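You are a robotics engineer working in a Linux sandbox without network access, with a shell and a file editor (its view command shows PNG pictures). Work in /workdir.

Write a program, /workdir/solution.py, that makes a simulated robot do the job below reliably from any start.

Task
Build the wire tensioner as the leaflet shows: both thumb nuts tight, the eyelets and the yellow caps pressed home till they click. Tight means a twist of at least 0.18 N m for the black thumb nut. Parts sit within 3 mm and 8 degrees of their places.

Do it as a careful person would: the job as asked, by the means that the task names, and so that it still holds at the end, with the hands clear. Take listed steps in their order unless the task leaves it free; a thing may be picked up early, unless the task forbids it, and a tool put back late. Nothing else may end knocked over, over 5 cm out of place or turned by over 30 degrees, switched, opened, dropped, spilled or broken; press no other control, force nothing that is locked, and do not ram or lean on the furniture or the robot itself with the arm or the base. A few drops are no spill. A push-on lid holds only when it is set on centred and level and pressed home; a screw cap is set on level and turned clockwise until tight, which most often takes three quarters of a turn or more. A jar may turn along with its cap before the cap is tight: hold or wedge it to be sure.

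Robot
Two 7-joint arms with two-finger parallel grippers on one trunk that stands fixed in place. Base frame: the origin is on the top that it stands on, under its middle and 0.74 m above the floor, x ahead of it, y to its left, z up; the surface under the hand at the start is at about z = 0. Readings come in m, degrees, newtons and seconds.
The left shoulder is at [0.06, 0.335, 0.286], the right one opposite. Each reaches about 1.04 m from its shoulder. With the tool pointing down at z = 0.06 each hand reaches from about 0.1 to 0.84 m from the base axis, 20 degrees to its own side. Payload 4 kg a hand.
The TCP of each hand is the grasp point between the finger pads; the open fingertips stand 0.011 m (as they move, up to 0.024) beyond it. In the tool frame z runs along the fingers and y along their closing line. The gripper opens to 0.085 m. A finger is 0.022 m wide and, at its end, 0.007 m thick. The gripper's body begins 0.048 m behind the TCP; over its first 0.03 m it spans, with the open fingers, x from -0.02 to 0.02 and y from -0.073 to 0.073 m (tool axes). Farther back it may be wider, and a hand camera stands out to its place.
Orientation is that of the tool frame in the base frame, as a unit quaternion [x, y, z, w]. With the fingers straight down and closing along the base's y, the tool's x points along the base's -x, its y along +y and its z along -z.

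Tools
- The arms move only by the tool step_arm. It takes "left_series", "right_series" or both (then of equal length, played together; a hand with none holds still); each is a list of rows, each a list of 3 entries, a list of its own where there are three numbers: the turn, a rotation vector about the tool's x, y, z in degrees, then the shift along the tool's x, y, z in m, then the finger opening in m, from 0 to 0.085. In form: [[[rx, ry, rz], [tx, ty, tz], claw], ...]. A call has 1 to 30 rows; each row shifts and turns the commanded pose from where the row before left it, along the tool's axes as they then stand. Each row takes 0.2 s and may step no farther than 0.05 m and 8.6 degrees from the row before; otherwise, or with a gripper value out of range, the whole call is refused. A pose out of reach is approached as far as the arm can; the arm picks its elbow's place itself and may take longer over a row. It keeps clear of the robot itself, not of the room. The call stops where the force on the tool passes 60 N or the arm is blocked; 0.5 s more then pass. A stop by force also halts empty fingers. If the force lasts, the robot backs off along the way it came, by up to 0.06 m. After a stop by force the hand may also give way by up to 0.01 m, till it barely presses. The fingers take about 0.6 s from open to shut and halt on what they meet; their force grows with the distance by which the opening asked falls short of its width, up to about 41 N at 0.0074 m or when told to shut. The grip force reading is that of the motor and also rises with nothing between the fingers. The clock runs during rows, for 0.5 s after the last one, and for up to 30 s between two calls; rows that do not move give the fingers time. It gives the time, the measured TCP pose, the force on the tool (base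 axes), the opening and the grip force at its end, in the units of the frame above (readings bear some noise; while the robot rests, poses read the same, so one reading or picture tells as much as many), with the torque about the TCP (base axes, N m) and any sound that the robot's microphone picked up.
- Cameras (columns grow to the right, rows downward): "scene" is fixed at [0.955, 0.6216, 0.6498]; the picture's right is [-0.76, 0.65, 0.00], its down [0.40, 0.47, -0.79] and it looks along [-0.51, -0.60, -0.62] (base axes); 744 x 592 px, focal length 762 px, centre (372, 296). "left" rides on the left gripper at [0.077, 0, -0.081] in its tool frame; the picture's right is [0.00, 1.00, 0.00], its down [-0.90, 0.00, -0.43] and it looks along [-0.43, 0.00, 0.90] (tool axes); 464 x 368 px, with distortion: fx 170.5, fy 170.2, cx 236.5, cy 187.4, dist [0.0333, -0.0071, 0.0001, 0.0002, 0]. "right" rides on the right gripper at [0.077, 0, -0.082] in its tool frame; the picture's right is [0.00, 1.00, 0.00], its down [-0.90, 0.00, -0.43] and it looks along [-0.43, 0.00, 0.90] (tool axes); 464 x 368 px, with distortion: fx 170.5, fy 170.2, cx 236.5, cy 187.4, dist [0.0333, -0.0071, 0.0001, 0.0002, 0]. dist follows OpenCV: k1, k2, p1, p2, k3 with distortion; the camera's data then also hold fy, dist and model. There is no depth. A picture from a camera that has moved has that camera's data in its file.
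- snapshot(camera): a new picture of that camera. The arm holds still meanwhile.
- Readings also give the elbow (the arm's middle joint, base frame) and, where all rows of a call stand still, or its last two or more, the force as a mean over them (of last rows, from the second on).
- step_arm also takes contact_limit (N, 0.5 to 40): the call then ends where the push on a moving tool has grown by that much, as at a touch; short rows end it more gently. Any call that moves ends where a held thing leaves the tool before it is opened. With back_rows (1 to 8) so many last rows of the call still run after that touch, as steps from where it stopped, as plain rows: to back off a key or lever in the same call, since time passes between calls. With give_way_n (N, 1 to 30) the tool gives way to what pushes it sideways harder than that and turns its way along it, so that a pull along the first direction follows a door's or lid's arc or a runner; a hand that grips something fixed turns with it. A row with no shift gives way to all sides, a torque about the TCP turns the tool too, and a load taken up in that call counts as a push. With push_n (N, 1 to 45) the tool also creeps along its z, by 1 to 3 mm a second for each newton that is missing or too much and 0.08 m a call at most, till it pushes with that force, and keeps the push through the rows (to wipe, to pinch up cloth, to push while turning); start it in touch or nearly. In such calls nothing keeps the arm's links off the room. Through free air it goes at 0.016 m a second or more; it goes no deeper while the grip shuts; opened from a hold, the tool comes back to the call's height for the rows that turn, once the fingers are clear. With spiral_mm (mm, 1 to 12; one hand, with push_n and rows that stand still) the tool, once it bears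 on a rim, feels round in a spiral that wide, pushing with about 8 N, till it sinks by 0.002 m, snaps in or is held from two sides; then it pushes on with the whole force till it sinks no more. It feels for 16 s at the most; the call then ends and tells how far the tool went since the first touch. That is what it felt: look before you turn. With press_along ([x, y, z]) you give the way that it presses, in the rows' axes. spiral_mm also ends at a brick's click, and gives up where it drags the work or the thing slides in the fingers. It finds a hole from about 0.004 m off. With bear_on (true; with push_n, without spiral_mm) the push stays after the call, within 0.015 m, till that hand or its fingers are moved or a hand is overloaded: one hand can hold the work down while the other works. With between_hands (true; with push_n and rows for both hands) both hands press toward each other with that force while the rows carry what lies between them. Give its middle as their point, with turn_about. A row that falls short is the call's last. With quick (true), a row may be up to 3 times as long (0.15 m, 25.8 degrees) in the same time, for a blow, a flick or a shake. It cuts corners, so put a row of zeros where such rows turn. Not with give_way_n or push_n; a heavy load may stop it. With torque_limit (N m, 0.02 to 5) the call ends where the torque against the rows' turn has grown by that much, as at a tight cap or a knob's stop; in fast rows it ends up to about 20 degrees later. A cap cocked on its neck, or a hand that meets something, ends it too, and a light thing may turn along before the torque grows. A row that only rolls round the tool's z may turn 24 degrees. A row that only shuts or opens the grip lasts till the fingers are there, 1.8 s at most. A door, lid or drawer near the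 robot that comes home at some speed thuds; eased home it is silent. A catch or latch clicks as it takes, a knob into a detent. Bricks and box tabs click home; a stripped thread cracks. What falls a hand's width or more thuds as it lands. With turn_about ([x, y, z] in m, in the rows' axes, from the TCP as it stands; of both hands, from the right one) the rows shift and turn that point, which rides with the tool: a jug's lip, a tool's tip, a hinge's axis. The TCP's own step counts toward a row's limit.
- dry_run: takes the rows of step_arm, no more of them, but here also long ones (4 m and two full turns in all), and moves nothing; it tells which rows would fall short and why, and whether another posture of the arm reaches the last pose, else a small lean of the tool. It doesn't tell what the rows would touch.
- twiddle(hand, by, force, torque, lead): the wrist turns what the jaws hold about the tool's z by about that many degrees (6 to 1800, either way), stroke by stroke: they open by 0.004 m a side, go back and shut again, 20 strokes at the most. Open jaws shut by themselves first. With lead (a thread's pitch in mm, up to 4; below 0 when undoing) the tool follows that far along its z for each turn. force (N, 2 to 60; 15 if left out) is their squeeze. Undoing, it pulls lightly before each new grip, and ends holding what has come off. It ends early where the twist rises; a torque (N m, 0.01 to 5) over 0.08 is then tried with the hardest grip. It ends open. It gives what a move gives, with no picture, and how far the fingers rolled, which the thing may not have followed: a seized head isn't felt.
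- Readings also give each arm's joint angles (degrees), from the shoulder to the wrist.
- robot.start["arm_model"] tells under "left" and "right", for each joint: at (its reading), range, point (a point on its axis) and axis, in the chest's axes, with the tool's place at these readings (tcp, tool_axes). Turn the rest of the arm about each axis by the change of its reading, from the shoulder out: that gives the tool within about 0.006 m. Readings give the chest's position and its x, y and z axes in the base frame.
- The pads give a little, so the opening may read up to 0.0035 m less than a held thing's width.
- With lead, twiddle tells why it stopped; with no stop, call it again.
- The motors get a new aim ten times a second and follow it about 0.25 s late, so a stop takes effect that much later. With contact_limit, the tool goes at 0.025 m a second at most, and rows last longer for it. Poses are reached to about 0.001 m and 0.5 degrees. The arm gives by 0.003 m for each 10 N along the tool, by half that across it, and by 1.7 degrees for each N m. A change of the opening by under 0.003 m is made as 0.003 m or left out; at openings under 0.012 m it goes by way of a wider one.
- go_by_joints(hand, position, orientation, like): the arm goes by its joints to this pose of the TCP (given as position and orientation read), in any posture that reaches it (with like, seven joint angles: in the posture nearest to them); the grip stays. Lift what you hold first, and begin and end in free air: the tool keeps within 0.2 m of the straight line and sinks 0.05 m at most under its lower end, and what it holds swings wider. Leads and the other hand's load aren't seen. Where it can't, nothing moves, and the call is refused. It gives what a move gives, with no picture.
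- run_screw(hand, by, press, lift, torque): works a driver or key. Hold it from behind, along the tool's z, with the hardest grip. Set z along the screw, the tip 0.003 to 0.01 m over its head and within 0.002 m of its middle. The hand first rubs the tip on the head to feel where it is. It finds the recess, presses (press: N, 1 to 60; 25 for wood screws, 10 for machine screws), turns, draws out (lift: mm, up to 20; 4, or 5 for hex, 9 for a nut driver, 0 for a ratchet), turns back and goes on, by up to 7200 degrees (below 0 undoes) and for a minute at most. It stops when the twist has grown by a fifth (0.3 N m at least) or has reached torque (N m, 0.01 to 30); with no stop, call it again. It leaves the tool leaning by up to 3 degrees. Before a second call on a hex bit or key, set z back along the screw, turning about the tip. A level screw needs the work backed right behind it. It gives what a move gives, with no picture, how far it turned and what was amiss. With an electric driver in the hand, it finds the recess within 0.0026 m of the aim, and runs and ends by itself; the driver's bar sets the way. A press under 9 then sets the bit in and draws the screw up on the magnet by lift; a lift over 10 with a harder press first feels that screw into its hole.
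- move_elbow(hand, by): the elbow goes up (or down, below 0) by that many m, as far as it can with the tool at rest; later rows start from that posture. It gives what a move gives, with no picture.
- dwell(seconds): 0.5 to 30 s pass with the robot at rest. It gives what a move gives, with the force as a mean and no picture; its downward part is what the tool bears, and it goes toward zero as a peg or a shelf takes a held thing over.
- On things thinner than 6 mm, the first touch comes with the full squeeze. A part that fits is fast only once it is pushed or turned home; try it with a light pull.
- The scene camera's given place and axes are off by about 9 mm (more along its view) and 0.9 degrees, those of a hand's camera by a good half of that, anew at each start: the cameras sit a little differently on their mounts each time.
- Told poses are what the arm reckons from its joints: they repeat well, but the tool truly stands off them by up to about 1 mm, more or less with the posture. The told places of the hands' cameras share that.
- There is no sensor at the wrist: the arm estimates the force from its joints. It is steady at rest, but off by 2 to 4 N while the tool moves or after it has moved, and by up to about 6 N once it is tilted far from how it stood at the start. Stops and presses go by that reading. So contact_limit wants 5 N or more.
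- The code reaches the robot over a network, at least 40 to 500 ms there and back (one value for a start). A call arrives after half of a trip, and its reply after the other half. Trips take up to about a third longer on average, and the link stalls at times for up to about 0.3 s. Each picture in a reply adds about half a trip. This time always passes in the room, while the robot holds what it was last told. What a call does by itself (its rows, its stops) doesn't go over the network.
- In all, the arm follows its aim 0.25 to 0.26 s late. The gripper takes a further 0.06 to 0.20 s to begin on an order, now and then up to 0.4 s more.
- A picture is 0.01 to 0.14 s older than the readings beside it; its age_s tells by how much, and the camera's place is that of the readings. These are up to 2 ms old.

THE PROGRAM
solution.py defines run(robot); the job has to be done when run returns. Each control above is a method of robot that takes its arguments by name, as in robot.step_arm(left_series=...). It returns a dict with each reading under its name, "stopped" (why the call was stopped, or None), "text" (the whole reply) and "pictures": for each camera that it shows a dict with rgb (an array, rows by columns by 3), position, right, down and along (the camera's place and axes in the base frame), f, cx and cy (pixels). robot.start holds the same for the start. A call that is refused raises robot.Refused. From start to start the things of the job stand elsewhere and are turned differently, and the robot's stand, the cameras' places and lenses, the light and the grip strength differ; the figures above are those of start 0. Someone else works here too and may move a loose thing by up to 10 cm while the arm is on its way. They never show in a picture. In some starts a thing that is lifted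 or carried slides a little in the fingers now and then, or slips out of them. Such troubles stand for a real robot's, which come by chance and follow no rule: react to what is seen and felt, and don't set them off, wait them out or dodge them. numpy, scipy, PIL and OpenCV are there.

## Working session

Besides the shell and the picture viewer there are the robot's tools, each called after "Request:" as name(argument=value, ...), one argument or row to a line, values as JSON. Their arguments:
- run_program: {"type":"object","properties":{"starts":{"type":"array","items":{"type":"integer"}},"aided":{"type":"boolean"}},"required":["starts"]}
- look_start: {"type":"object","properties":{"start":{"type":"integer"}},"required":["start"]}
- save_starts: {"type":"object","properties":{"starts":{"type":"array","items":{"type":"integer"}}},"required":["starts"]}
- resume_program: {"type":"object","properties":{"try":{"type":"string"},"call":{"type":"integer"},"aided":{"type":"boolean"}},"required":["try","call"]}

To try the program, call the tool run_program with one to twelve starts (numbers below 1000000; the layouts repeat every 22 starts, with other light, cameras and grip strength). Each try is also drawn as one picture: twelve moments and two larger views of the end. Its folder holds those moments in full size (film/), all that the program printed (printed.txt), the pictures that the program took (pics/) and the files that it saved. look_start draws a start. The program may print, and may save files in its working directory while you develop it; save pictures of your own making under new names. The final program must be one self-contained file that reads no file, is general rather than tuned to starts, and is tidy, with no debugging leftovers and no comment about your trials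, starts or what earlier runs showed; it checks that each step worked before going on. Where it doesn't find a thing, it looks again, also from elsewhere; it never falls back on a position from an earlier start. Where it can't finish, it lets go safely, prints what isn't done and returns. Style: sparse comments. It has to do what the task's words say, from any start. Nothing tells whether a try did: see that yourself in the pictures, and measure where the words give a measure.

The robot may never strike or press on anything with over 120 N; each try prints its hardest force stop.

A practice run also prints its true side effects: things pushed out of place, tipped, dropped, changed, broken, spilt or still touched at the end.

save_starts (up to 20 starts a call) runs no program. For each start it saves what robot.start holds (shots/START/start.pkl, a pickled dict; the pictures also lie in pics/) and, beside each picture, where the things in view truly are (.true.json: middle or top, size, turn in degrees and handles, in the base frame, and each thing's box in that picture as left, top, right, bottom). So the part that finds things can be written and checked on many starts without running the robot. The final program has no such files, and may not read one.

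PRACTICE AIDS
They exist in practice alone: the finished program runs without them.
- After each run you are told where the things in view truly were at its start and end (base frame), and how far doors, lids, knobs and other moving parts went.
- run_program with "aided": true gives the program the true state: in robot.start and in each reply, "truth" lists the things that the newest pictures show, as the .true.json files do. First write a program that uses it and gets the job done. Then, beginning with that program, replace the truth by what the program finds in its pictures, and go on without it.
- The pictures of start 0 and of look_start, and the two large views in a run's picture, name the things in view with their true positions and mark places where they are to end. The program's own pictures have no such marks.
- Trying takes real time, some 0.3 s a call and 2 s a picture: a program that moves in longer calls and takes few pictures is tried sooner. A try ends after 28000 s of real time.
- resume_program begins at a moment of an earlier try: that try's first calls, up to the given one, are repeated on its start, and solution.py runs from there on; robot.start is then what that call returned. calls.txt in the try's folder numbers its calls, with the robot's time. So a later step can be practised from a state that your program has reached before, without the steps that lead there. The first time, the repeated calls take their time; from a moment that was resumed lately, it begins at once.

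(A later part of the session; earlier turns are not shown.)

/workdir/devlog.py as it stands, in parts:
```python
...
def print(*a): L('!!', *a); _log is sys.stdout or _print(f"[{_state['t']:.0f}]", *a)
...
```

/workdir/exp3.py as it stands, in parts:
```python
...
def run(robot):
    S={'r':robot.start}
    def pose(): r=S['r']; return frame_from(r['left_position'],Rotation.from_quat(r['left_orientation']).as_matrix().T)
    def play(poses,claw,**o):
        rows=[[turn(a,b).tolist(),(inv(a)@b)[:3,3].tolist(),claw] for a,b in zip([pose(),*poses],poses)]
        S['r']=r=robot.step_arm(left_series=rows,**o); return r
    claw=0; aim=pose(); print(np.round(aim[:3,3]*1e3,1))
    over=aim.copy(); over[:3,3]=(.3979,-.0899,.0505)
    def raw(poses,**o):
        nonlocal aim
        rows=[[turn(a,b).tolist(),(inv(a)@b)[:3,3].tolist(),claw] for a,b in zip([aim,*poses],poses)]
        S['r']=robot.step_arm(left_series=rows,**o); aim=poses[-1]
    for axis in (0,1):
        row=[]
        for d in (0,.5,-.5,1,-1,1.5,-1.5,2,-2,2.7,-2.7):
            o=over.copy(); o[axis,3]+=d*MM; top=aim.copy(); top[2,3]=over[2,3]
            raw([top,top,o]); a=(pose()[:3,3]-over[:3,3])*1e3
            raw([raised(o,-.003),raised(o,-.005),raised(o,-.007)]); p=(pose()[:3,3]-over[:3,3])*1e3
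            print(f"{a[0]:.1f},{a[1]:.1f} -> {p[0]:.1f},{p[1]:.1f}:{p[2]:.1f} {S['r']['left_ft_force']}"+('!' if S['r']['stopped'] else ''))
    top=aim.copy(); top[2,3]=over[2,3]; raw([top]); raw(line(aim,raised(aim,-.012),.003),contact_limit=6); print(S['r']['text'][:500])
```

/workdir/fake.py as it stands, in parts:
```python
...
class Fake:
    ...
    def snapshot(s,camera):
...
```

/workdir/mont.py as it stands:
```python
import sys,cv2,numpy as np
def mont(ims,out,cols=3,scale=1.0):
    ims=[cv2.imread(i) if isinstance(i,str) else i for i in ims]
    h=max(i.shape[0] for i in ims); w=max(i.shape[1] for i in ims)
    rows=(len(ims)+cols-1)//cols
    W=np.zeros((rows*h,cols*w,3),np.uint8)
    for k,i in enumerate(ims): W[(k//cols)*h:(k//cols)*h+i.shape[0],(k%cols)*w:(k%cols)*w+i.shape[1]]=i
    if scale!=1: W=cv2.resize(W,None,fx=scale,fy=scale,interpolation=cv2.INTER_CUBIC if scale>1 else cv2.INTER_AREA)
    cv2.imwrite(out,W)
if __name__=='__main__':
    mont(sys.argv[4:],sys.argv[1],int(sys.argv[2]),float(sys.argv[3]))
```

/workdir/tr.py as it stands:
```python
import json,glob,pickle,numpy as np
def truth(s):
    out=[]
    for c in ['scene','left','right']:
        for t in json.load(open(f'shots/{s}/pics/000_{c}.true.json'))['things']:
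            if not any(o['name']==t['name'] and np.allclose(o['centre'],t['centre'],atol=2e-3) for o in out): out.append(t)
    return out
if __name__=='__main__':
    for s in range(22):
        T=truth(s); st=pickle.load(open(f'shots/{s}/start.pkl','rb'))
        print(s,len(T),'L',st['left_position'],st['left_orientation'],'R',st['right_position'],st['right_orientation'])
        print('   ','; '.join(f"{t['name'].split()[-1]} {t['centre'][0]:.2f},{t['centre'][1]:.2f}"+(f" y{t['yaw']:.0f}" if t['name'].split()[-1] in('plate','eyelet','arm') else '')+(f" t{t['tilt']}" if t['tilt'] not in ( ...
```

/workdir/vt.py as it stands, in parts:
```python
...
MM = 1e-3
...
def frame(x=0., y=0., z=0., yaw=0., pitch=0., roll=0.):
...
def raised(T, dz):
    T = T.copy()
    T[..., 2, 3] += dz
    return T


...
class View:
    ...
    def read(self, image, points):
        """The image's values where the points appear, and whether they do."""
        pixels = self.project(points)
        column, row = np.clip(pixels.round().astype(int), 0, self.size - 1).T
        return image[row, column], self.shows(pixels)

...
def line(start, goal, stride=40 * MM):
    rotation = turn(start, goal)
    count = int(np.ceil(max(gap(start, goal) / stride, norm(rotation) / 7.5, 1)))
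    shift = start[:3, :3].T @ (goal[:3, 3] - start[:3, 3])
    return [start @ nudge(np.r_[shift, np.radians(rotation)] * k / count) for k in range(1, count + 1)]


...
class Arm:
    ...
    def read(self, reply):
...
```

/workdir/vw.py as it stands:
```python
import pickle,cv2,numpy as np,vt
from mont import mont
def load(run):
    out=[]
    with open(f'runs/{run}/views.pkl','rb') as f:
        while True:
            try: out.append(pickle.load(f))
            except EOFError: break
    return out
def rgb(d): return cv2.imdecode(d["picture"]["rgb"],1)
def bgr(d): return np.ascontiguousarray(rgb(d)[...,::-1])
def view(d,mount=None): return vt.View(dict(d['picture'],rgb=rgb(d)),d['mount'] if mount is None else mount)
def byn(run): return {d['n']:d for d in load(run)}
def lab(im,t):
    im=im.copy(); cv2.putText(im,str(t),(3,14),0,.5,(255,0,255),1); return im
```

Request:
resume_program(
  try="014_start2",
  call=89,
)

```text
start 2: the program ran to its end; ended at 180 s after 46 calls; force stops 0; side effects: wt eyelet is still touched; picture: runs/021_start2/film.png
truly, at the start (base frame, m): tensioner plate middle [0.55, -0.055, 0.029], turned 0.0 degrees; steel pressure disc middle [0.362, -0.029, 0.004], turned 167.0 degrees; white wiper pad middle [0.333, -0.107, 0.005], turned -15.0 degrees; white wiper pad middle [0.478, -0.179, 0.005], turned -100.0 degrees; steel pressure disc middle [0.475, -0.291, 0.004], turned -44.0 degrees; tension wheel middle [0.49, 0.145, 0.008], turned -153.0 degrees; orange dancer arm middle [0.735, 0.139, 0.016], turned 96.0 degrees; pink guide pulley middle [0.632, 0.173, 0.006], turned -111.0 degrees; pink guide pulley middle [0.831, 0.04, 0.006], turned -118.0 degrees; black thumb nut middle [0.314, 0.029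, 0.008], turned 7.0 degrees; black thumb nut middle [0.259, 0.019, 0.008], turned 64.0 degrees; yellow retaining cap middle [0.601, -0.199, 0.007], turned 5.0 degrees; yellow retaining cap middle [0.534, 0.074, 0.007], turned 60.0 degrees; yellow retaining cap middle [0.756, -0.213, 0.007], turned 156.0 degrees; red wire eyelet middle [0.69, -0.19, 0.007], turned -171.0 degrees; red wire eyelet middle [0.786, -0.07, 0.007], turned -25.0 degrees
truly, at the end (base frame, m): tensioner plate middle [0.55, -0.055, 0.029], turned 0.0 degrees; steel pressure disc middle [0.362, -0.029, 0.004], turned 167.0 degrees; white wiper pad middle [0.333, -0.107, 0.005], turned -15.0 degrees; white wiper pad middle [0.478, -0.179, 0.005], turned -100.0 degrees; steel pressure disc middle [0.475, -0.291, 0.004], turned -44.0 degrees; tension wheel middle [0.49, 0.145, 0.008], turned -153.0 degrees; orange dancer arm middle [0.735, 0.139, 0.016], turned 96.0 degrees; pink guide pulley middle [0.632, 0.173, 0.006], turned -111.0 degrees; pink guide pulley middle [0.831, 0.04, 0.006], turned -118.0 degrees; black thumb nut middle [0.314, 0.029, 0.008], turned 7.0 degrees; black thumb nut middle [0.259, 0.019, 0.008], turned 64.0 degrees; yellow retaining cap middle [0.601, -0.199, 0.007], turned 5.0 degrees; yellow retaining cap middle [0.534, 0.074, 0.007], turned 60.0 degrees; yellow retaining cap middle [0.756, -0.213, 0.007], turned 156.0 degrees; red wire eyelet middle [0.418, -0.093, 0.032], turned 179.0 degrees; red wire eyelet middle [0.786, -0.07, 0.007], turned -25.0 degrees
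[399.5 -91.1  52.3]
0.6,0.2 -> 0.6,-0.8:-4.5 [-1.6, 0.3, 7.0]
0.9,0.2 -> 0.8,-0.7:-4.5 [-2.8, -0.5, 3.7]
0.8,-0.2 -> 0.4,-0.6:-4.5 [-1.8, -1.1, 6.0]
1.5,0.3 -> 2.1,-0.4:-2.8 [-3.4, 0.9, 8.3]
-0.3,-0.1 -> 0.0,-1.0:-4.3 [-1.1, -0.2, 5.6]
2.0,-0.2 -> 2.9,-0.3:-2.7 [-3.9, 1.4, 7.6]
-0.3,0.1 -> -0.2,-0.6:-4.3 [-1.3, 0.3, 4.8]
3.6,-0.5 -> 3.4,-0.7:-2.4 [-4.0, 1.7, 8.6]
-0.6,-0.3 -> -0.1,-0.7:-4.6 [-0.5, -1.7, 6.3]
3.9,-0.4 -> 4.0,-0.3:-2.6 [-3.2, 1.6, 8.3]
-0.9,0.0 -> -0.6,-0.7:-4.5 [1.5, -1.2, 3.2]
1.9,-0.2 -> 1.2,-1.1:-3.2 [-1.8, 0.0, 6.8]
1.9,-0.2 -> 1.4,-1.0:-4.0 [-1.1, -0.7, 3.8]
1.5,-0.5 -> 1.4,-1.0:-4.1 [-1.3, -0.3, 3.2]
1.8,0.5 -> 1.3,0.4:-4.0 [-2.0, -0.8, 4.3]
1.7,-1.4 -> 1.3,-1.7:-3.3 [-2.0, 0.8, 4.6]
2.3,1.3 -> 1.6,0.7:-3.9 [0.6, -0.8, 3.2]
2.1,-1.8 -> 2.2,-2.0:-3.0 [-1.6, 1.1, 7.9]
2.1,2.3 -> 1.4,0.9:-3.4 [-2.3, -1.0, 4.6]
2.4,-2.5 -> 2.4,-2.2:-2.8 [-1.3, 1.6, 6.9]
2.4,2.7 -> 2.7,2.4:-2.3 [-3.9, 1.1, 7.3]
2.3,-3.0 -> 2.5,-3.4:-4.4 [-2.0, 0.2, 3.7]
time: 180.4
left_position: [0.4003, -0.0937, 0.0463]
left_orientation: [0.005, 0.924, -0.003, 0.383]
left_ft_force: [-0.7, 0.3, 1.3]
left_wrist_torque: [0.0, 0.02, -0.05]
left_opening: 0.022
left_grasp_force: 25.9
left_joint angles: [64.5, 51.1, -13.7, 108.0, 89.1, 52.6, 30.4]
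left_elbow: [0.2051, 0.037, 0.5511]
right_position: [0.2691, -0.5877, 0.2485]
right_orientation: [0.906, -0.423, -0.001, -0.003]
right_ft_force: [-0.1, 0.4, -0.8]
right_wrist_torque: [-0.14, -0.03, -0.01]
right_opening: 0.
```

```bash
cd /workdir; python - <<'E'
import vw,vt,numpy as np
from vt import *
from tr import truth
print([(t['tilt'],t['foot_top_z'],t['size']) for s in range(4) for t in truth(s) if 'eyelet' in t['name']])
for run in ('014_start0','014_start2','014_start3'):
    k=0
    for d in vw.load(run):
        if d['load'] and d['load'][0]=='eyelet' and 'follow_plate' in d['where']:
            exp=d['pose']@d['load'][1]; t=min(d['truth'],key=lambda t:norm(np.array(t['centre'])-exp[:3,3])); k+=1
            if k<5: print(run,d['n'],t,np.round(exp[:3,3]*1e3,1),np.round(exp[:3,0],3),np.round(np.degrees(np.arctan2(exp[1,2],exp[0,2])),1))
E
sed -n '/54 96s/,/STEP/p' runs/014_start0/log.txt | cut -c1-140; sed -n '/52 85s/,/STEP/p;/94 137s/,/STEP/p' runs/014_start3/log.txt | cut -c1-140
```

```text
[(90, [0.0, 0.013], [0.013, 0.022, 0.04]), (90, [0.0, 0.013], [0.013, 0.022, 0.04]), (60, [-0.004, 0.027], [0.013, 0.022, 0.04]), (90, [0.0, 0.013], [0.013, 0.022, 0.04]), (90, [0.0, 0.013], [0.013, 0.022, 0.04]), (90, [0.0, 0.013], [0.013, 0.022, 0.04]), (90, [0.0, 0.013], [0.013, 0.022, 0.04]), (90, [0.0, 0.013], [0.013, 0.022, 0.04])]
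014_start0 51 {'name': 'red wire eyelet', 'centre': [0.302, 0.093, 0.085], 'size': [0.013, 0.022, 0.04], 'yaw': 171.0, 'tilt': 0, 'foot_top_z': [0.065, 0.105]} [309.1  92.   85.4] [-0.001  0.003 -1.   ] 170.9
014_start0 91 {'name': 'red wire eyelet', 'centre': [0.574, 0.135, 0.079], 'size': [0.013, 0.022, 0.04], 'yaw': 172.0, 'tilt': 0, 'foot_top_z': [0.059, 0.099]} [581.6 133.7  80.6] [-0.003 -0.    -1.   ] 171.6
014_start0 120 {'name': 'red wire eyelet', 'centre': [0.573, 0.135, 0.081], 'size': [0.013, 0.022, 0.04], 'yaw': 171.0, 'tilt': 0, 'foot_top_z': [0.061, 0.101]} [580.  133.9  83.3] [ 0.004  0.003 -1.   ] 171.0
014_start0 149 {'name': 'red wire eyelet', 'centre': [0.573, 0.135, 0.08], 'size': [0.013, 0.022, 0.04], 'yaw': 171.0, 'tilt': 0, 'foot_top_z': [0.06, 0.1]} [579.5 133.9  82.5] [ 0.002  0.    -1.   ] 171.0
014_start2 70 {'name': 'red wire eyelet', 'centre': [0.389, -0.088, 0.083], 'size': [0.013, 0.022, 0.04], 'yaw': 180.0, 'tilt': 0, 'foot_top_z': [0.063, 0.103]} [395.9 -89.   84.8] [ 0.    -0.001 -1.   ] 179.9
014_start2 121 {'name': 'red wire eyelet', 'centre': [0.649, -0.008, 0.079], 'size': [0.013, 0.022, 0.04], 'yaw': 180.0, 'tilt': 0, 'foot_top_z': [0.059, 0.099]} [656.2  -8.3  78.8] [ 0.002 -0.002 -1.   ] 179.5
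014_start2 143 {'name': 'red wire eyelet', 'centre': [0.662, -0.007, 0.085], 'size': [0.013, 0.022, 0.04], 'yaw': 179.0, 'tilt': 0, 'foot_top_z': [0.065, 0.105]} [668.4  -7.3  84.5] [ 0.     0.001 -1.   ] 179.4
014_start3 49 {'name': 'red wire eyelet', 'centre': [0.256, 0.1, 0.083], 'size': [0.013, 0.022, 0.04], 'yaw': -89.0, 'tilt': 1, 'foot_top_z': [0.063, 0.103]} [256.4 106.7  83. ] [-0.007 -0.001 -1.   ] -88.7
014_start3 91 {'name': 'red wire eyelet', 'centre': [0.35, -0.097, 0.077], 'size': [0.013, 0.022, 0.04], 'yaw': 91.0, 'tilt': 0, 'foot_top_z': [0.057, 0.098]} [ 350.1 -102.9   77.5] [ 0.002  0.    -1.   ] 91.3
[54 96s]     step_arm {'contact_limit': 6} (313.5,91.0,46.3 y171.0) F [-0.2, -1.8, 2.0] op 0.022 q  ['stopped in row 4 (right hand): TOUCH']
[55 105s]     step_arm {'push_n': 8} (311.1,89.1,42.3 y169.3) F [0.6, -1.1, -2.0] op 0.022 q  ['the right tool went since the first touch: [
[58 107s]     step_arm {} (310.9,89.2,41.6 y169.2) F [-2.8, -4.1, 10.1] op 0.022 q  []
[59 108s]     step_arm {} (310.8,89.2,41.4 y169.2) F [-2.1, -3.9, 12.8] op 0.022 q  []
[60 109s]     step_arm {} (310.8,89.4,38.7 y169.3) F [-1.7, -4.2, 11.8] op 0.022 q  []
[61 110s]     step_arm {} (310.8,89.5,37.1 y169.3) F [-1.8, -4.5, 13.7] op 0.022 q  ['heard: snap']
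[62 111s]     let go, part at (336.7,85.5,24.0 y23.9)
[65 114s]     plate (468.9,100.6,0.4 y-8.7) lever 
[65 114s]     height -0.8
[65 114s] STEP eyelet in the OUT slot real 149
[52 85s]     step_arm {'contact_limit': 6} (257.6,108.7,47.5 y91.0) F [-0.9, 0.7, 2.0] op 0.022 q  []
[54 86s]     step_arm {} (257.5,108.6,46.4 y91.1) F [-2.0, -0.1, 8.4] op 0.022 q  []
[55 87s]     step_arm {} (257.3,108.7,46.4 y90.7) F [-2.3, -1.9, 12.1] op 0.022 q  []
[56 88s]     step_arm {} (257.3,108.5,46.3 y90.9) F [-3.2, -2.8, 16.3] op 0.022 q  []
[57 89s]     step_arm {} (257.3,108.5,46.3 y90.9) F [-2.4, -5.3, 20.8] op 0.022 q  []
[58 90s]     step_arm {} (257.3,108.6,46.2 y91.0) F [-2.8, -6.3, 24.8] op 0.022 q  []
[59 90s]     step_arm {} (257.4,108.8,46.0 y91.2) F [-3.8, -6.0, 28.1] op 0.022 q  []
[60 91s]     step_arm {} (257.6,109.0,45.8 y91.2) F [-4.2, -7.2, 31.6] op 0.022 q  []
[61 92s]     step_arm {} (257.8,109.4,45.6 y91.1) F [-4.0, -7.1, 33.1] op 0.022 q  []
[62 92s]     step_arm {} (259.9,110.8,35.9 y90.9) F [-0.1, 0.0, 18.6] op 0.022 q  []
[63 93s]     step_arm {} (259.9,110.8,35.9 y90.8) F [-0.6, -1.3, 21.4] op 0.022 q  []
[64 94s]     step_arm {} (259.9,110.8,35.8 y90.7) F [-0.6, -2.4, 25.7] op 0.022 q  []
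[65 95s]     let go, part at (259.7,138.5,21.1 y60.4)
[68 97s]     plate (297.8,0.6,1.4 y-88.9) lever 
[68 97s]     height -1.0
[70 101s]     move_elbow {'by': 0.2} (260.8,132.1,149.5 y46.2) F [-0.2, 0.4, 1.8] op 0.014 q [52, 37, -24, 88, 17, 58, -35] ['right hand out
[70 101s]   flew right (261,132,150 h46 t0) [52, 37, -24, 88, 17, 58, -35]
[71 101s]     plate (297.4,0.0,0.2 y-88.7) lever 
[71 101s]     height 7.4
[73 105s]     step_arm {'contact_limit': 6} (260.9,132.1,71.4 y46.2) F [0.9, 0.9, 2.7] op 0.0 q  ['stopped in row 9 (right hand): TOUCH']
[75 106s]     step_arm {} (260.5,132.1,71.3 y46.2) F [1.1, 0.3, 9.1] op 0.0 q  []
[76 107s]     step_arm {} (260.2,132.6,71.0 y46.2) F [1.0, 0.3, 12.5] op 0.0 q  []
[77 108s]     step_arm {} (260.0,133.0,70.6 y46.2) F [1.1, -0.9, 15.6] op 0.0 q  []
[78 109s]     step_arm {} (260.1,132.7,67.0 y46.2) F [1.5, -0.7, 12.1] op 0.0 q  ['heard: snap']
[80 110s] STEP eyelet in the OUT slot real 144
[94 137s]     step_arm {'contact_limit': 6} (346.2,-110.9,43.0 y-90.1) F [-3.6, -0.3, -1.5] op 0.022 q  ['stopped in row 4 (left hand): TOUC
[95 150s]     step_arm {'push_n': 8} (341.4,-108.7,39.6 y-93.4) F [-4.6, 1.0, 0.2] op 0.022 q  ['the left tool went since the first touch: [
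[98 153s]     step_arm {} (342.0,-108.7,38.5 y-93.7) F [-6.0, 4.3, 9.3] op 0.022 q  []
[99 153s]     step_arm {} (342.0,-108.6,38.5 y-94.0) F [-6.0, 5.8, 12.3] op 0.022 q  []
[100 154s]     step_arm {} (341.8,-108.5,37.9 y-94.1) F [-6.0, 6.2, 14.1] op 0.022 q  []
[101 155s]     step_arm {} (341.8,-108.4,37.6 y-94.1) F [-7.4, 6.9, 18.1] op 0.022 q  []
[102 156s]     step_arm {} (342.1,-108.6,34.3 y-93.9) F [-6.5, 6.8, 15.5] op 0.022 q  ['heard: snap']
[103 156s]     let go, part at (341.6,-137.1,23.5 y-67.5)
[106 159s]     plate (296.6,1.7,-0.4 y-91.2) lever 
[106 159s]     height -0.4
[106 159s] STEP lower steel disc real 230
```

```bash
cd /workdir; python - <<'E'
s=open('exp3.py').read()
s=s[:s.index("    for axis in")]+'''    for dx,dy in ((.0,.0),(-1.,.6),(0.,1.),(-1.5,-.5)):
        o=over.copy(); o[:2,3]+=(dx*MM,dy*MM); top=aim.copy(); top[2,3]=over[2,3]+.002
        raw([top,top,o]); a=(pose()[:3,3]-over[:3,3])*1e3; out=[f"{a[0]:.1f},{a[1]:.1f}"]
        for d in (4,6,8,10,12):
            raw([raised(o,-d*MM)]); p=(pose()[:3,3]-over[:3,3])*1e3; F=S['r']['left_ft_force']
            out.append(f"[{d}] {p[0]:.1f},{p[1]:.1f}:{p[2]:.1f} F{F[0]:.0f},{F[1]:.0f},{F[2]:.0f}"+('!' if S['r']['stopped'] else '')+('snap' if 'snap' in S['r']['text'] else ''))
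        s=robot.snapshot(camera='left'); print(' '.join(out),[(t['centre'],t['yaw'],t['tilt']) for t in s['truth'] if 'eyelet' in t['name'] and t['centre'][0]<.5])
    top=aim.copy(); top[2,3]=over[2,3]+.002; raw([top]); raw([aim@frame(y=.006)]); raw(line(aim,raised(aim,-.012),.003),contact_limit=6); print(S['r']['stopped'], S['r']['text'][-300:])
'''
open('exp3.py','w').write(s)
E
cat vt.py exp3.py > solution.py
```

```text
(no output)
```

Request:
resume_program(
  try="014_start2",
  call=89,
  aided=true,
)

```text
start 2: the program ran to its end; ended at 150 s after 31 calls; force stops 0; side effects: wt eyelet is still touched; picture: runs/022_start2/film.png
truly, at the start (base frame, m): tensioner plate middle [0.55, -0.055, 0.029], turned 0.0 degrees; steel pressure disc middle [0.362, -0.029, 0.004], turned 167.0 degrees; white wiper pad middle [0.333, -0.107, 0.005], turned -15.0 degrees; white wiper pad middle [0.478, -0.179, 0.005], turned -100.0 degrees; steel pressure disc middle [0.475, -0.291, 0.004], turned -44.0 degrees; tension wheel middle [0.49, 0.145, 0.008], turned -153.0 degrees; orange dancer arm middle [0.735, 0.139, 0.016], turned 96.0 degrees; pink guide pulley middle [0.632, 0.173, 0.006], turned -111.0 degrees; pink guide pulley middle [0.831, 0.04, 0.006], turned -118.0 degrees; black thumb nut middle [0.314, 0.029, 0.008], turned 7.0 degrees; black thumb nut middle [0.259, 0.019, 0.008], turned 64.0 degrees; yellow retaining cap middle [0.601, -0.199, 0.007], turned 5.0 degrees; yellow retaining cap middle [0.534, 0.074, 0.007], turned 60.0 degrees; yellow retaining cap middle [0.756, -0.213, 0.007], turned 156.0 degrees; red wire eyelet middle [0.69, -0.19, 0.007], turned -171.0 degrees; red wire eyelet middle [0.786,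 -0.07, 0.007], turned -25.0 degrees
truly, at the end (base frame, m): tensioner plate middle [0.55, -0.054, 0.029], turned 0.0 degrees; steel pressure disc middle [0.362, -0.029, 0.004], turned 167.0 degrees; white wiper pad middle [0.333, -0.107, 0.005], turned -15.0 degrees; white wiper pad middle [0.478, -0.179, 0.005], turned -100.0 degrees; steel pressure disc middle [0.475, -0.291, 0.004], turned -44.0 degrees; tension wheel middle [0.49, 0.145, 0.008], turned -153.0 degrees; orange dancer arm middle [0.735, 0.139, 0.016], turned 96.0 degrees; pink guide pulley middle [0.632, 0.173, 0.006], turned -111.0 degrees; pink guide pulley middle [0.831, 0.04, 0.006], turned -118.0 degrees; black thumb nut middle [0.314, 0.029, 0.008], turned 7.0 degrees; black thumb nut middle [0.259, 0.019, 0.008], turned 64.0 degrees; yellow retaining cap middle [0.601, -0.199, 0.007], turned 5.0 degrees; yellow retaining cap middle [0.534, 0.074, 0.007], turned 60.0 degrees; yellow retaining cap middle [0.756, -0.213, 0.007], turned 156.0 degrees; red wire eyelet middle [0.416, -0.085, 0.032], turned 179.0 degrees; red wire eyelet middle [0.786, -0.07, 0.007], turned -25.0 degrees
[399.5 -91.1  52.3]
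0.9,0.2 [4] 0.9,0.0:-3.0 F0,-2,3 [6] 1.0,-0.3:-4.7 F-1,0,4 [8] 0.9,-0.2:-5.0 F0,-1,6 [10] 1.0,-0.5:-6.2 F-2,-0,8 [12] 1.0,-0.5:-7.0 F-1,1,11 [([0.418, -0.09, 0.027], 179.0, 1)]
-0.6,0.0 [4] 0.1,-0.3:-3.3 F0,-0,3 [6] 0.0,0.2:-4.3 F1,-1,5 [8] 0.1,0.1:-4.8 F1,-1,7 [10] -0.1,0.0:-6.1 F-0,-1,9 [12] -0.1,-0.1:-6.6 F-0,-1,10 [([0.417, -0.09, 0.028], 180.0, 2)]
0.3,0.4 [4] -0.1,0.5:-3.1 F-2,-3,4 [6] -0.2,0.6:-4.1 F-2,-2,5 [8] -0.1,0.6:-4.9 F-2,-1,6 [10] -0.2,0.3:-5.7 F-3,-1,8 [12] -0.3,0.3:-6.4 F-4,-2,10 [([0.417, -0.089, 0.028], 179.0, 2)]
-0.5,-0.7 [4] -0.4,-0.6:-2.9 F1,-0,2 [6] -0.2,-0.2:-3.5 F1,0,5 [8] -0.3,-0.2:-3.8 F-1,3,10 [10] -0.5,0.1:-4.3 F-2,4,13 [12] -0.4,0.4:-7.0 F-3,3,12 [([0.417, -0.089, 0.028], 180.0, 2)]
stopped in row 4 (left hand): the force on the tool changed by as much as was asked; the commanded pose now lies on the row's line, as far along as the tool got  the tool's z of: [140.0, -200.0]
chest position: [0.0001, -0.0001, 0.2858]
chest axes: [[1.0, 0.0, 0.0], [0.0, 1.0, 0.0], [0.0, 0.0, 1.0]]
stopped in row 4 (left hand): the force on the tool changed by as much as was asked; the commanded pose now lies on the row's line, as far along as the tool got
```

```bash
cd /workdir && wc -l src/*.py && cat src/a_geometry.py
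```

```text
  281 src/a_geometry.py
  264 src/b_vision.py
  245 src/c_arm.py
  114 src/d_bench.py
  558 src/e_job.py
 1462 total
"""Builds the wire tensioner: finds the plate and the parts with the cameras and fits them in the leaflet's order."""
from contextlib import suppress
from dataclasses import dataclass
from itertools import product

import cv2
import numpy as np
from numpy.linalg import inv, norm
from scipy.spatial import Delaunay
from scipy.spatial.transform import Rotation

MM = 1e-3
cv2.setNumThreads(1)


class Retry(Exception):
    """An attempt went wrong in a way that a fresh one may mend."""


# ---------------------------------------------------------------- frames and solids

def frame(x=0., y=0., z=0., yaw=0., pitch=0., roll=0.):
    x, y, z, yaw, pitch, roll = np.broadcast_arrays(x, y, z, yaw, pitch, roll)
    angles = np.stack([yaw, pitch, roll], -1).reshape(-1, 3)
    T = np.tile(np.eye(4), x.shape + (1, 1))
    T[..., :3, :3] = Rotation.from_euler('ZYX', angles, degrees=True).as_matrix().reshape(x.shape + (3, 3))
    T[..., :3, 3] = np.stack([x, y, z], -1)
    return T


def frame_from(position, axes):
    T = frame(*position)
    T[:3, :3] = Rotation.from_matrix(np.transpose(axes)).as_matrix()
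    return T


def tool_frame(x, y, z, heading, tilt):
    """Fingers down, camera toward `heading`; a positive `tilt` swings the fingers that way."""
    return frame(x, y, z, heading, -np.asarray(tilt), 180.)


def nudge(twist):
    T = np.eye(4)
    T[:3, :3], T[:3, 3] = cv2.Rodrigues(np.asarray(twist[3:], float))[0], twist[:3]
    return T


def raised(T, dz):
    T = T.copy()
    T[..., 2, 3] += dz
    return T


def carry(T, points):
    return points @ np.swapaxes(T[..., :3, :3], -1, -2) + T[..., None, :3, 3]


def turn(A, B):
    """Rotation vector from A to B in A's axes, in degrees."""
    return Rotation.from_matrix(np.swapaxes(A[..., :3, :3], -1, -2) @ B[..., :3, :3]).as_rotvec(degrees=True)


def gap(A, B):
    return norm(A[..., :3, 3] - B[..., :3, 3], axis=-1)


def yaw_of(T):
    return np.degrees(np.arctan2(T[..., 1, 0], T[..., 0, 0]))


def grid(*axes):
    return [a.ravel() for a in np.meshgrid(*axes)]


def block(x, y, length, width, bottom, top):
    """Prisms are (x, y, half length, half width, corner radius, bottom, top); given in mm."""
    return np.array([x, y, length / 2, width / 2, 0, bottom, top]) * MM


def cylinder(x, y, radius, bottom, top):
    return np.array([x, y, 0, 0, radius, bottom, top]) * MM


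def distance(prism, points):
    x, y, half_length, half_width, radius, bottom, top = prism.astype(points.dtype)
    a, b = abs(points[..., 0] - x) - half_length, abs(points[..., 1] - y) - half_width
    side = np.sqrt(np.maximum(a, 0) ** 2 + np.maximum(b, 0) ** 2) + np.minimum(np.maximum(a, b), 0) - radius
    end = np.maximum(bottom - points[..., 2], points[..., 2] - top)
    return np.sqrt(np.maximum(side, 0) ** 2 + np.maximum(end, 0) ** 2) + np.minimum(np.maximum(side, end), 0)


def distance_to(solids, points):
    """Distance of each point from the nearest of the solids, each (pose, prisms, margin)."""
    flat = points.reshape(-1, 3).astype(np.float32)
    nearest = np.ones(len(flat), np.float32)
    for pose, prisms, margin in solids:
        local = np.asfortranarray(carry(inv(pose).astype(np.float32), flat))
        for prism in prisms:
            nearest = np.minimum(nearest, distance(prism, local) - np.float32(margin))
    return nearest.reshape(points.shape[:-1])


def rim(prism, tone, count=32):
    """Samples of a prism's top edge: point, outward normal, height of the side, colour step inward."""
    x, y, half_length, half_width, radius, bottom, top = prism
    if radius:
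        angle = np.arange(count) * 2 * np.pi / count
        normals = np.c_[np.cos(angle), np.sin(angle)]
        points = radius * normals
    else:
        points, normals = [], []
        for normal in np.array([(1, 0), (0, 1), (-1, 0), (0, -1)]):
            half = np.array([half_length, half_width])
            along = normal[::-1] * half
            n = max(2, round(count * norm(along) / half.sum() / 2))
            points += [normal * half + along * t for t in np.linspace(-1, 1, n + 2)[1:-1]]
            normals += [normal] * n
    ones = np.ones((len(points), 1))
    return np.c_[np.add(points, (x, y)), top * ones, normals, 0 * ones, (top - bottom) * ones, ones * tone]


def ring(x, y, radius, height, tone, count=32):
    return rim(cylinder(x, y, radius, height, height), tone, count)


def silhouette(prisms, tone, count=32):
    edges = []
    for prism in prisms:
        edge = rim(prism, tone, count)
        beside = edge[:, :3] + (edge[:, 3:6] - (0, 0, 1)) * .3 * MM
        edges.append(edge[np.all([distance(other, beside) > 0 for other in prisms], axis=0)])
    return np.vstack(edges)


# ---------------------------------------------------------------- grips

def tip_length(opening):
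    """How far the fingertips stand beyond the TCP."""
    return np.sqrt(.057 ** 2 - (opening / 2 - .006) ** 2) - .033


@dataclass
class Grip:
    """The tool's pose in a part's frame, and the width between the fingers there."""
    pose: np.ndarray
    width: float
    penalty: float

    @property
    def opening(self):
        return self.width + 13 * MM


def grips(width, tilts=(0,), headings=(0,), x=0., floor=1.7, penalty=0.):
    """Grips round the upright line through `x`, the pads' lowest corner at `floor`; given in mm."""
    found = []
    for heading, tilt in zip(*grid(headings, tilts)):
        sine, cosine = np.sin(np.radians(tilt)), np.cos(np.radians(tilt))
        tips = frame(x * MM, yaw=heading) @ tool_frame(13 * MM * sine * cosine, 0, (floor + 11 * abs(sine)) * MM, 0, tilt)
        found.append(Grip(tips @ frame(z=-tip_length(width * MM)), width * MM, penalty + (tilt / 50) ** 2))
    return found


# ---------------------------------------------------------------- the parts (mm), each lying on z = 0

ON_GROUND, LIGHT, STEEL, DARK = (1, -.7, -.3), (1, 0, 0), (1, -.4, -.2), (-.7, -.3, 0)
BLUE_ON_GREEN, WHITE_ON_BLUE, WHITE_ON_RED = (0, -1, 1), (.6, .4, 0), (0, .5, .5)
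TILTS = (-30, -15, 0, 15, 25, 35, 45, 55)


@dataclass
class Kind:
    """`turns` leave the part looking the same; it is fitted in a `fitting` grip and may be moved in a `moving` one."""
    colour: str
    length: float
    width: float
    prisms: list
    outline: np.ndarray
    turns: np.ndarray
    fitting: list
    moving: list

    @property
    def height(self):
        return self.prisms[0][6]

    @property
    def is_round(self):
        return self.length == self.width


def round_kind(colour, diameter, height, tone, floor=1.7):
    return Kind(colour, diameter, diameter, [cylinder(0, 0, diameter / 2, 0, height)],
                ring(0, 0, diameter / 2, height, tone), frame(yaw=np.arange(0, 360, 15)),
                grips(diameter, floor=floor), grips(diameter, TILTS, floor=floor))


def eyelet_kind():
    prisms = [block(-4, 0, 32, 22, .5, 12.5), block(16, 0, 8, 11, 4, 9)]
    outline = np.vstack([silhouette(prisms[:1], ON_GROUND), silhouette(prisms, ON_GROUND, 10)[-6:],
                         ring(-10, 0, 7, 13, WHITE_ON_RED, 16)])
    # The fingers point toward the tongue, so that a quarter turn brings it down with the hand still above the plate.
    fitting = (grips(22, (45, 50, 55, 58), x=-4, penalty=-1.) + grips(22, (-30, -35, -40), [180], x=-6))
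    moving = (grips(22, TILTS, (0, 180), x=-4) + grips(40, TILTS, (90, 270), penalty=.5)
              + grips(22, (0, 15), (0, 180), x=-4, floor=9, penalty=2.5))
    return Kind('red', 32, 22, prisms, outline, frame(z=np.array([0, 13 * MM]), roll=[0, 180]), fitting, moving)


def lever_kind():
    body = [block(1, 0, 85, 16, 0, 8), cylinder(-41.5, 0, 10, 0, 10), cylinder(LEVER_PIN, 0, 8, 0, 11)]
    outline = np.vstack([silhouette(body, ON_GROUND, 28), ring(-41.5, 0, 3.5, 10, DARK, 12),
                         ring(-11.5, 0, 3.2, 8, DARK, 12)])
    moving = [grip for x in (-17, 0, 20) for grip in grips(16, TILTS, (0, 180), x=x, penalty=abs(x) / 100)]
    moving += grips(6, TILTS, range(0, 360, 30), x=LEVER_PIN, floor=13.5, penalty=2.)
    return Kind('orange', 103, 16, body + [cylinder(LEVER_PIN, 0, 3, 0, 32)], outline, frame()[None],
                grips(16, headings=(0, 180), x=-18), moving)


LEVER_PIN = 43.5
KINDS = {
    'eyelet': eyelet_kind(),
    'disc': round_kind('plain', 36, 8, STEEL),
    'pad': round_kind('plain', 36, 10, LIGHT, floor=2.5),
    'wheel': round_kind('plain', 56, 16, LIGHT),
    'nut': round_kind('plain', 26, 16, ON_GROUND),
    'lever': lever_kind(),
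    'pulley': round_kind('pink', 32, 12, LIGHT),
    'cap': round_kind('yellow', 16, 14, LIGHT),
}
LOOKALIKE = {'disc': 'pad', 'pad': 'disc'}

PLATE_TOP = 12 * MM
POST_A, POST_B, POST_C, PIVOT, STOP_PIN = (-75, -35), (-12, 30), (30, -42), (62, 45), (79.2, 20.4)
PLATE = [block(0, 0, 300, 150, 0, 12), cylinder(*POST_A, 3, 0, 58.5), cylinder(*POST_B, 5, 0, 38.5),
         cylinder(*POST_C, 3, 0, 34), cylinder(*PIVOT, 3, 0, 30), cylinder(*STOP_PIN, 2.5, 0, 20)]
LABELS = [block(-95, 58, 85, 14.3, 12, 12), block(-132, -60, 16.3, 10.6, 12, 12), block(108, 66, 22.6, 10.6, 12, 12)]
PLATE_OUTLINE = np.vstack([rim(PLATE[0], BLUE_ON_GREEN, 120)]
                          + [rim(label, WHITE_ON_BLUE, n) for label, n in zip(LABELS, (36, 12, 12))])

LEAFLET_WIDTH, LEAFLET_DEPTH, LEAFLET_FACE, LEAFLET_SLOPE = 420, 193, 323, 55


@dataclass(eq=False)
class Step:
    """`seat` is the part's final pose on the plate or the lever; it meets its post `entry` above that
    and comes to rest `rest` above it, before it is pressed or screwed home."""
    name: str
    kind: str
    seat: np.ndarray
    entry: float
    rest: float = 0.
    on_lever: bool = False


def on_post(name, kind, post, bottom, tip, rest=0., on_lever=False):
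    return Step(name, kind, frame(post[0] * MM, post[1] * MM, bottom * MM), (tip - bottom) * MM, rest * MM, on_lever)


def in_slot(name, x, y):
    return Step(name, 'eyelet', frame((x - 6.5) * MM, y * MM, 23 * MM, pitch=90), 9 * MM, 4 * MM)


LEVER_SEAT = frame(PIVOT[0] * MM, PIVOT[1] * MM, PLATE_TOP, -55) @ frame(41.5 * MM)
STEPS = [
    in_slot('eyelet in the IN slot', -132, -35),
    in_slot('eyelet in the OUT slot', 132, 50),
    on_post('lower steel disc', 'disc', POST_A, 14, 58.5),
    on_post('lower pad', 'pad', POST_A, 22, 58.5),
    on_post('upper pad', 'pad', POST_A, 32, 58.5),
    on_post('upper steel disc', 'disc', POST_A, 42, 58.5),
    on_post('tension wheel', 'wheel', POST_B, 14, 38.5),
    on_post('thumb nut over the discs', 'nut', POST_A, 50, 58.5, 6),
    on_post('thumb nut over the wheel', 'nut', POST_B, 30, 38.5, 6),
    Step('dancer arm', 'lever', LEVER_SEAT, 18 * MM),
    on_post('pulley on the plate', 'pulley', POST_C, 14, 34),
    on_post('pulley on the dancer arm', 'pulley', (LEVER_PIN, 0), 11, 32, on_lever=True),
    on_post('cap over the plate pulley', 'cap', POST_C, 26, 34, 1.6),
    on_post('cap on the pivot', 'cap', PIVOT, 22, 30, 1.6),
    on_post('cap on the dancer arm', 'cap', (LEVER_PIN, 0), 23, 32, 1.6, on_lever=True),
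]
```

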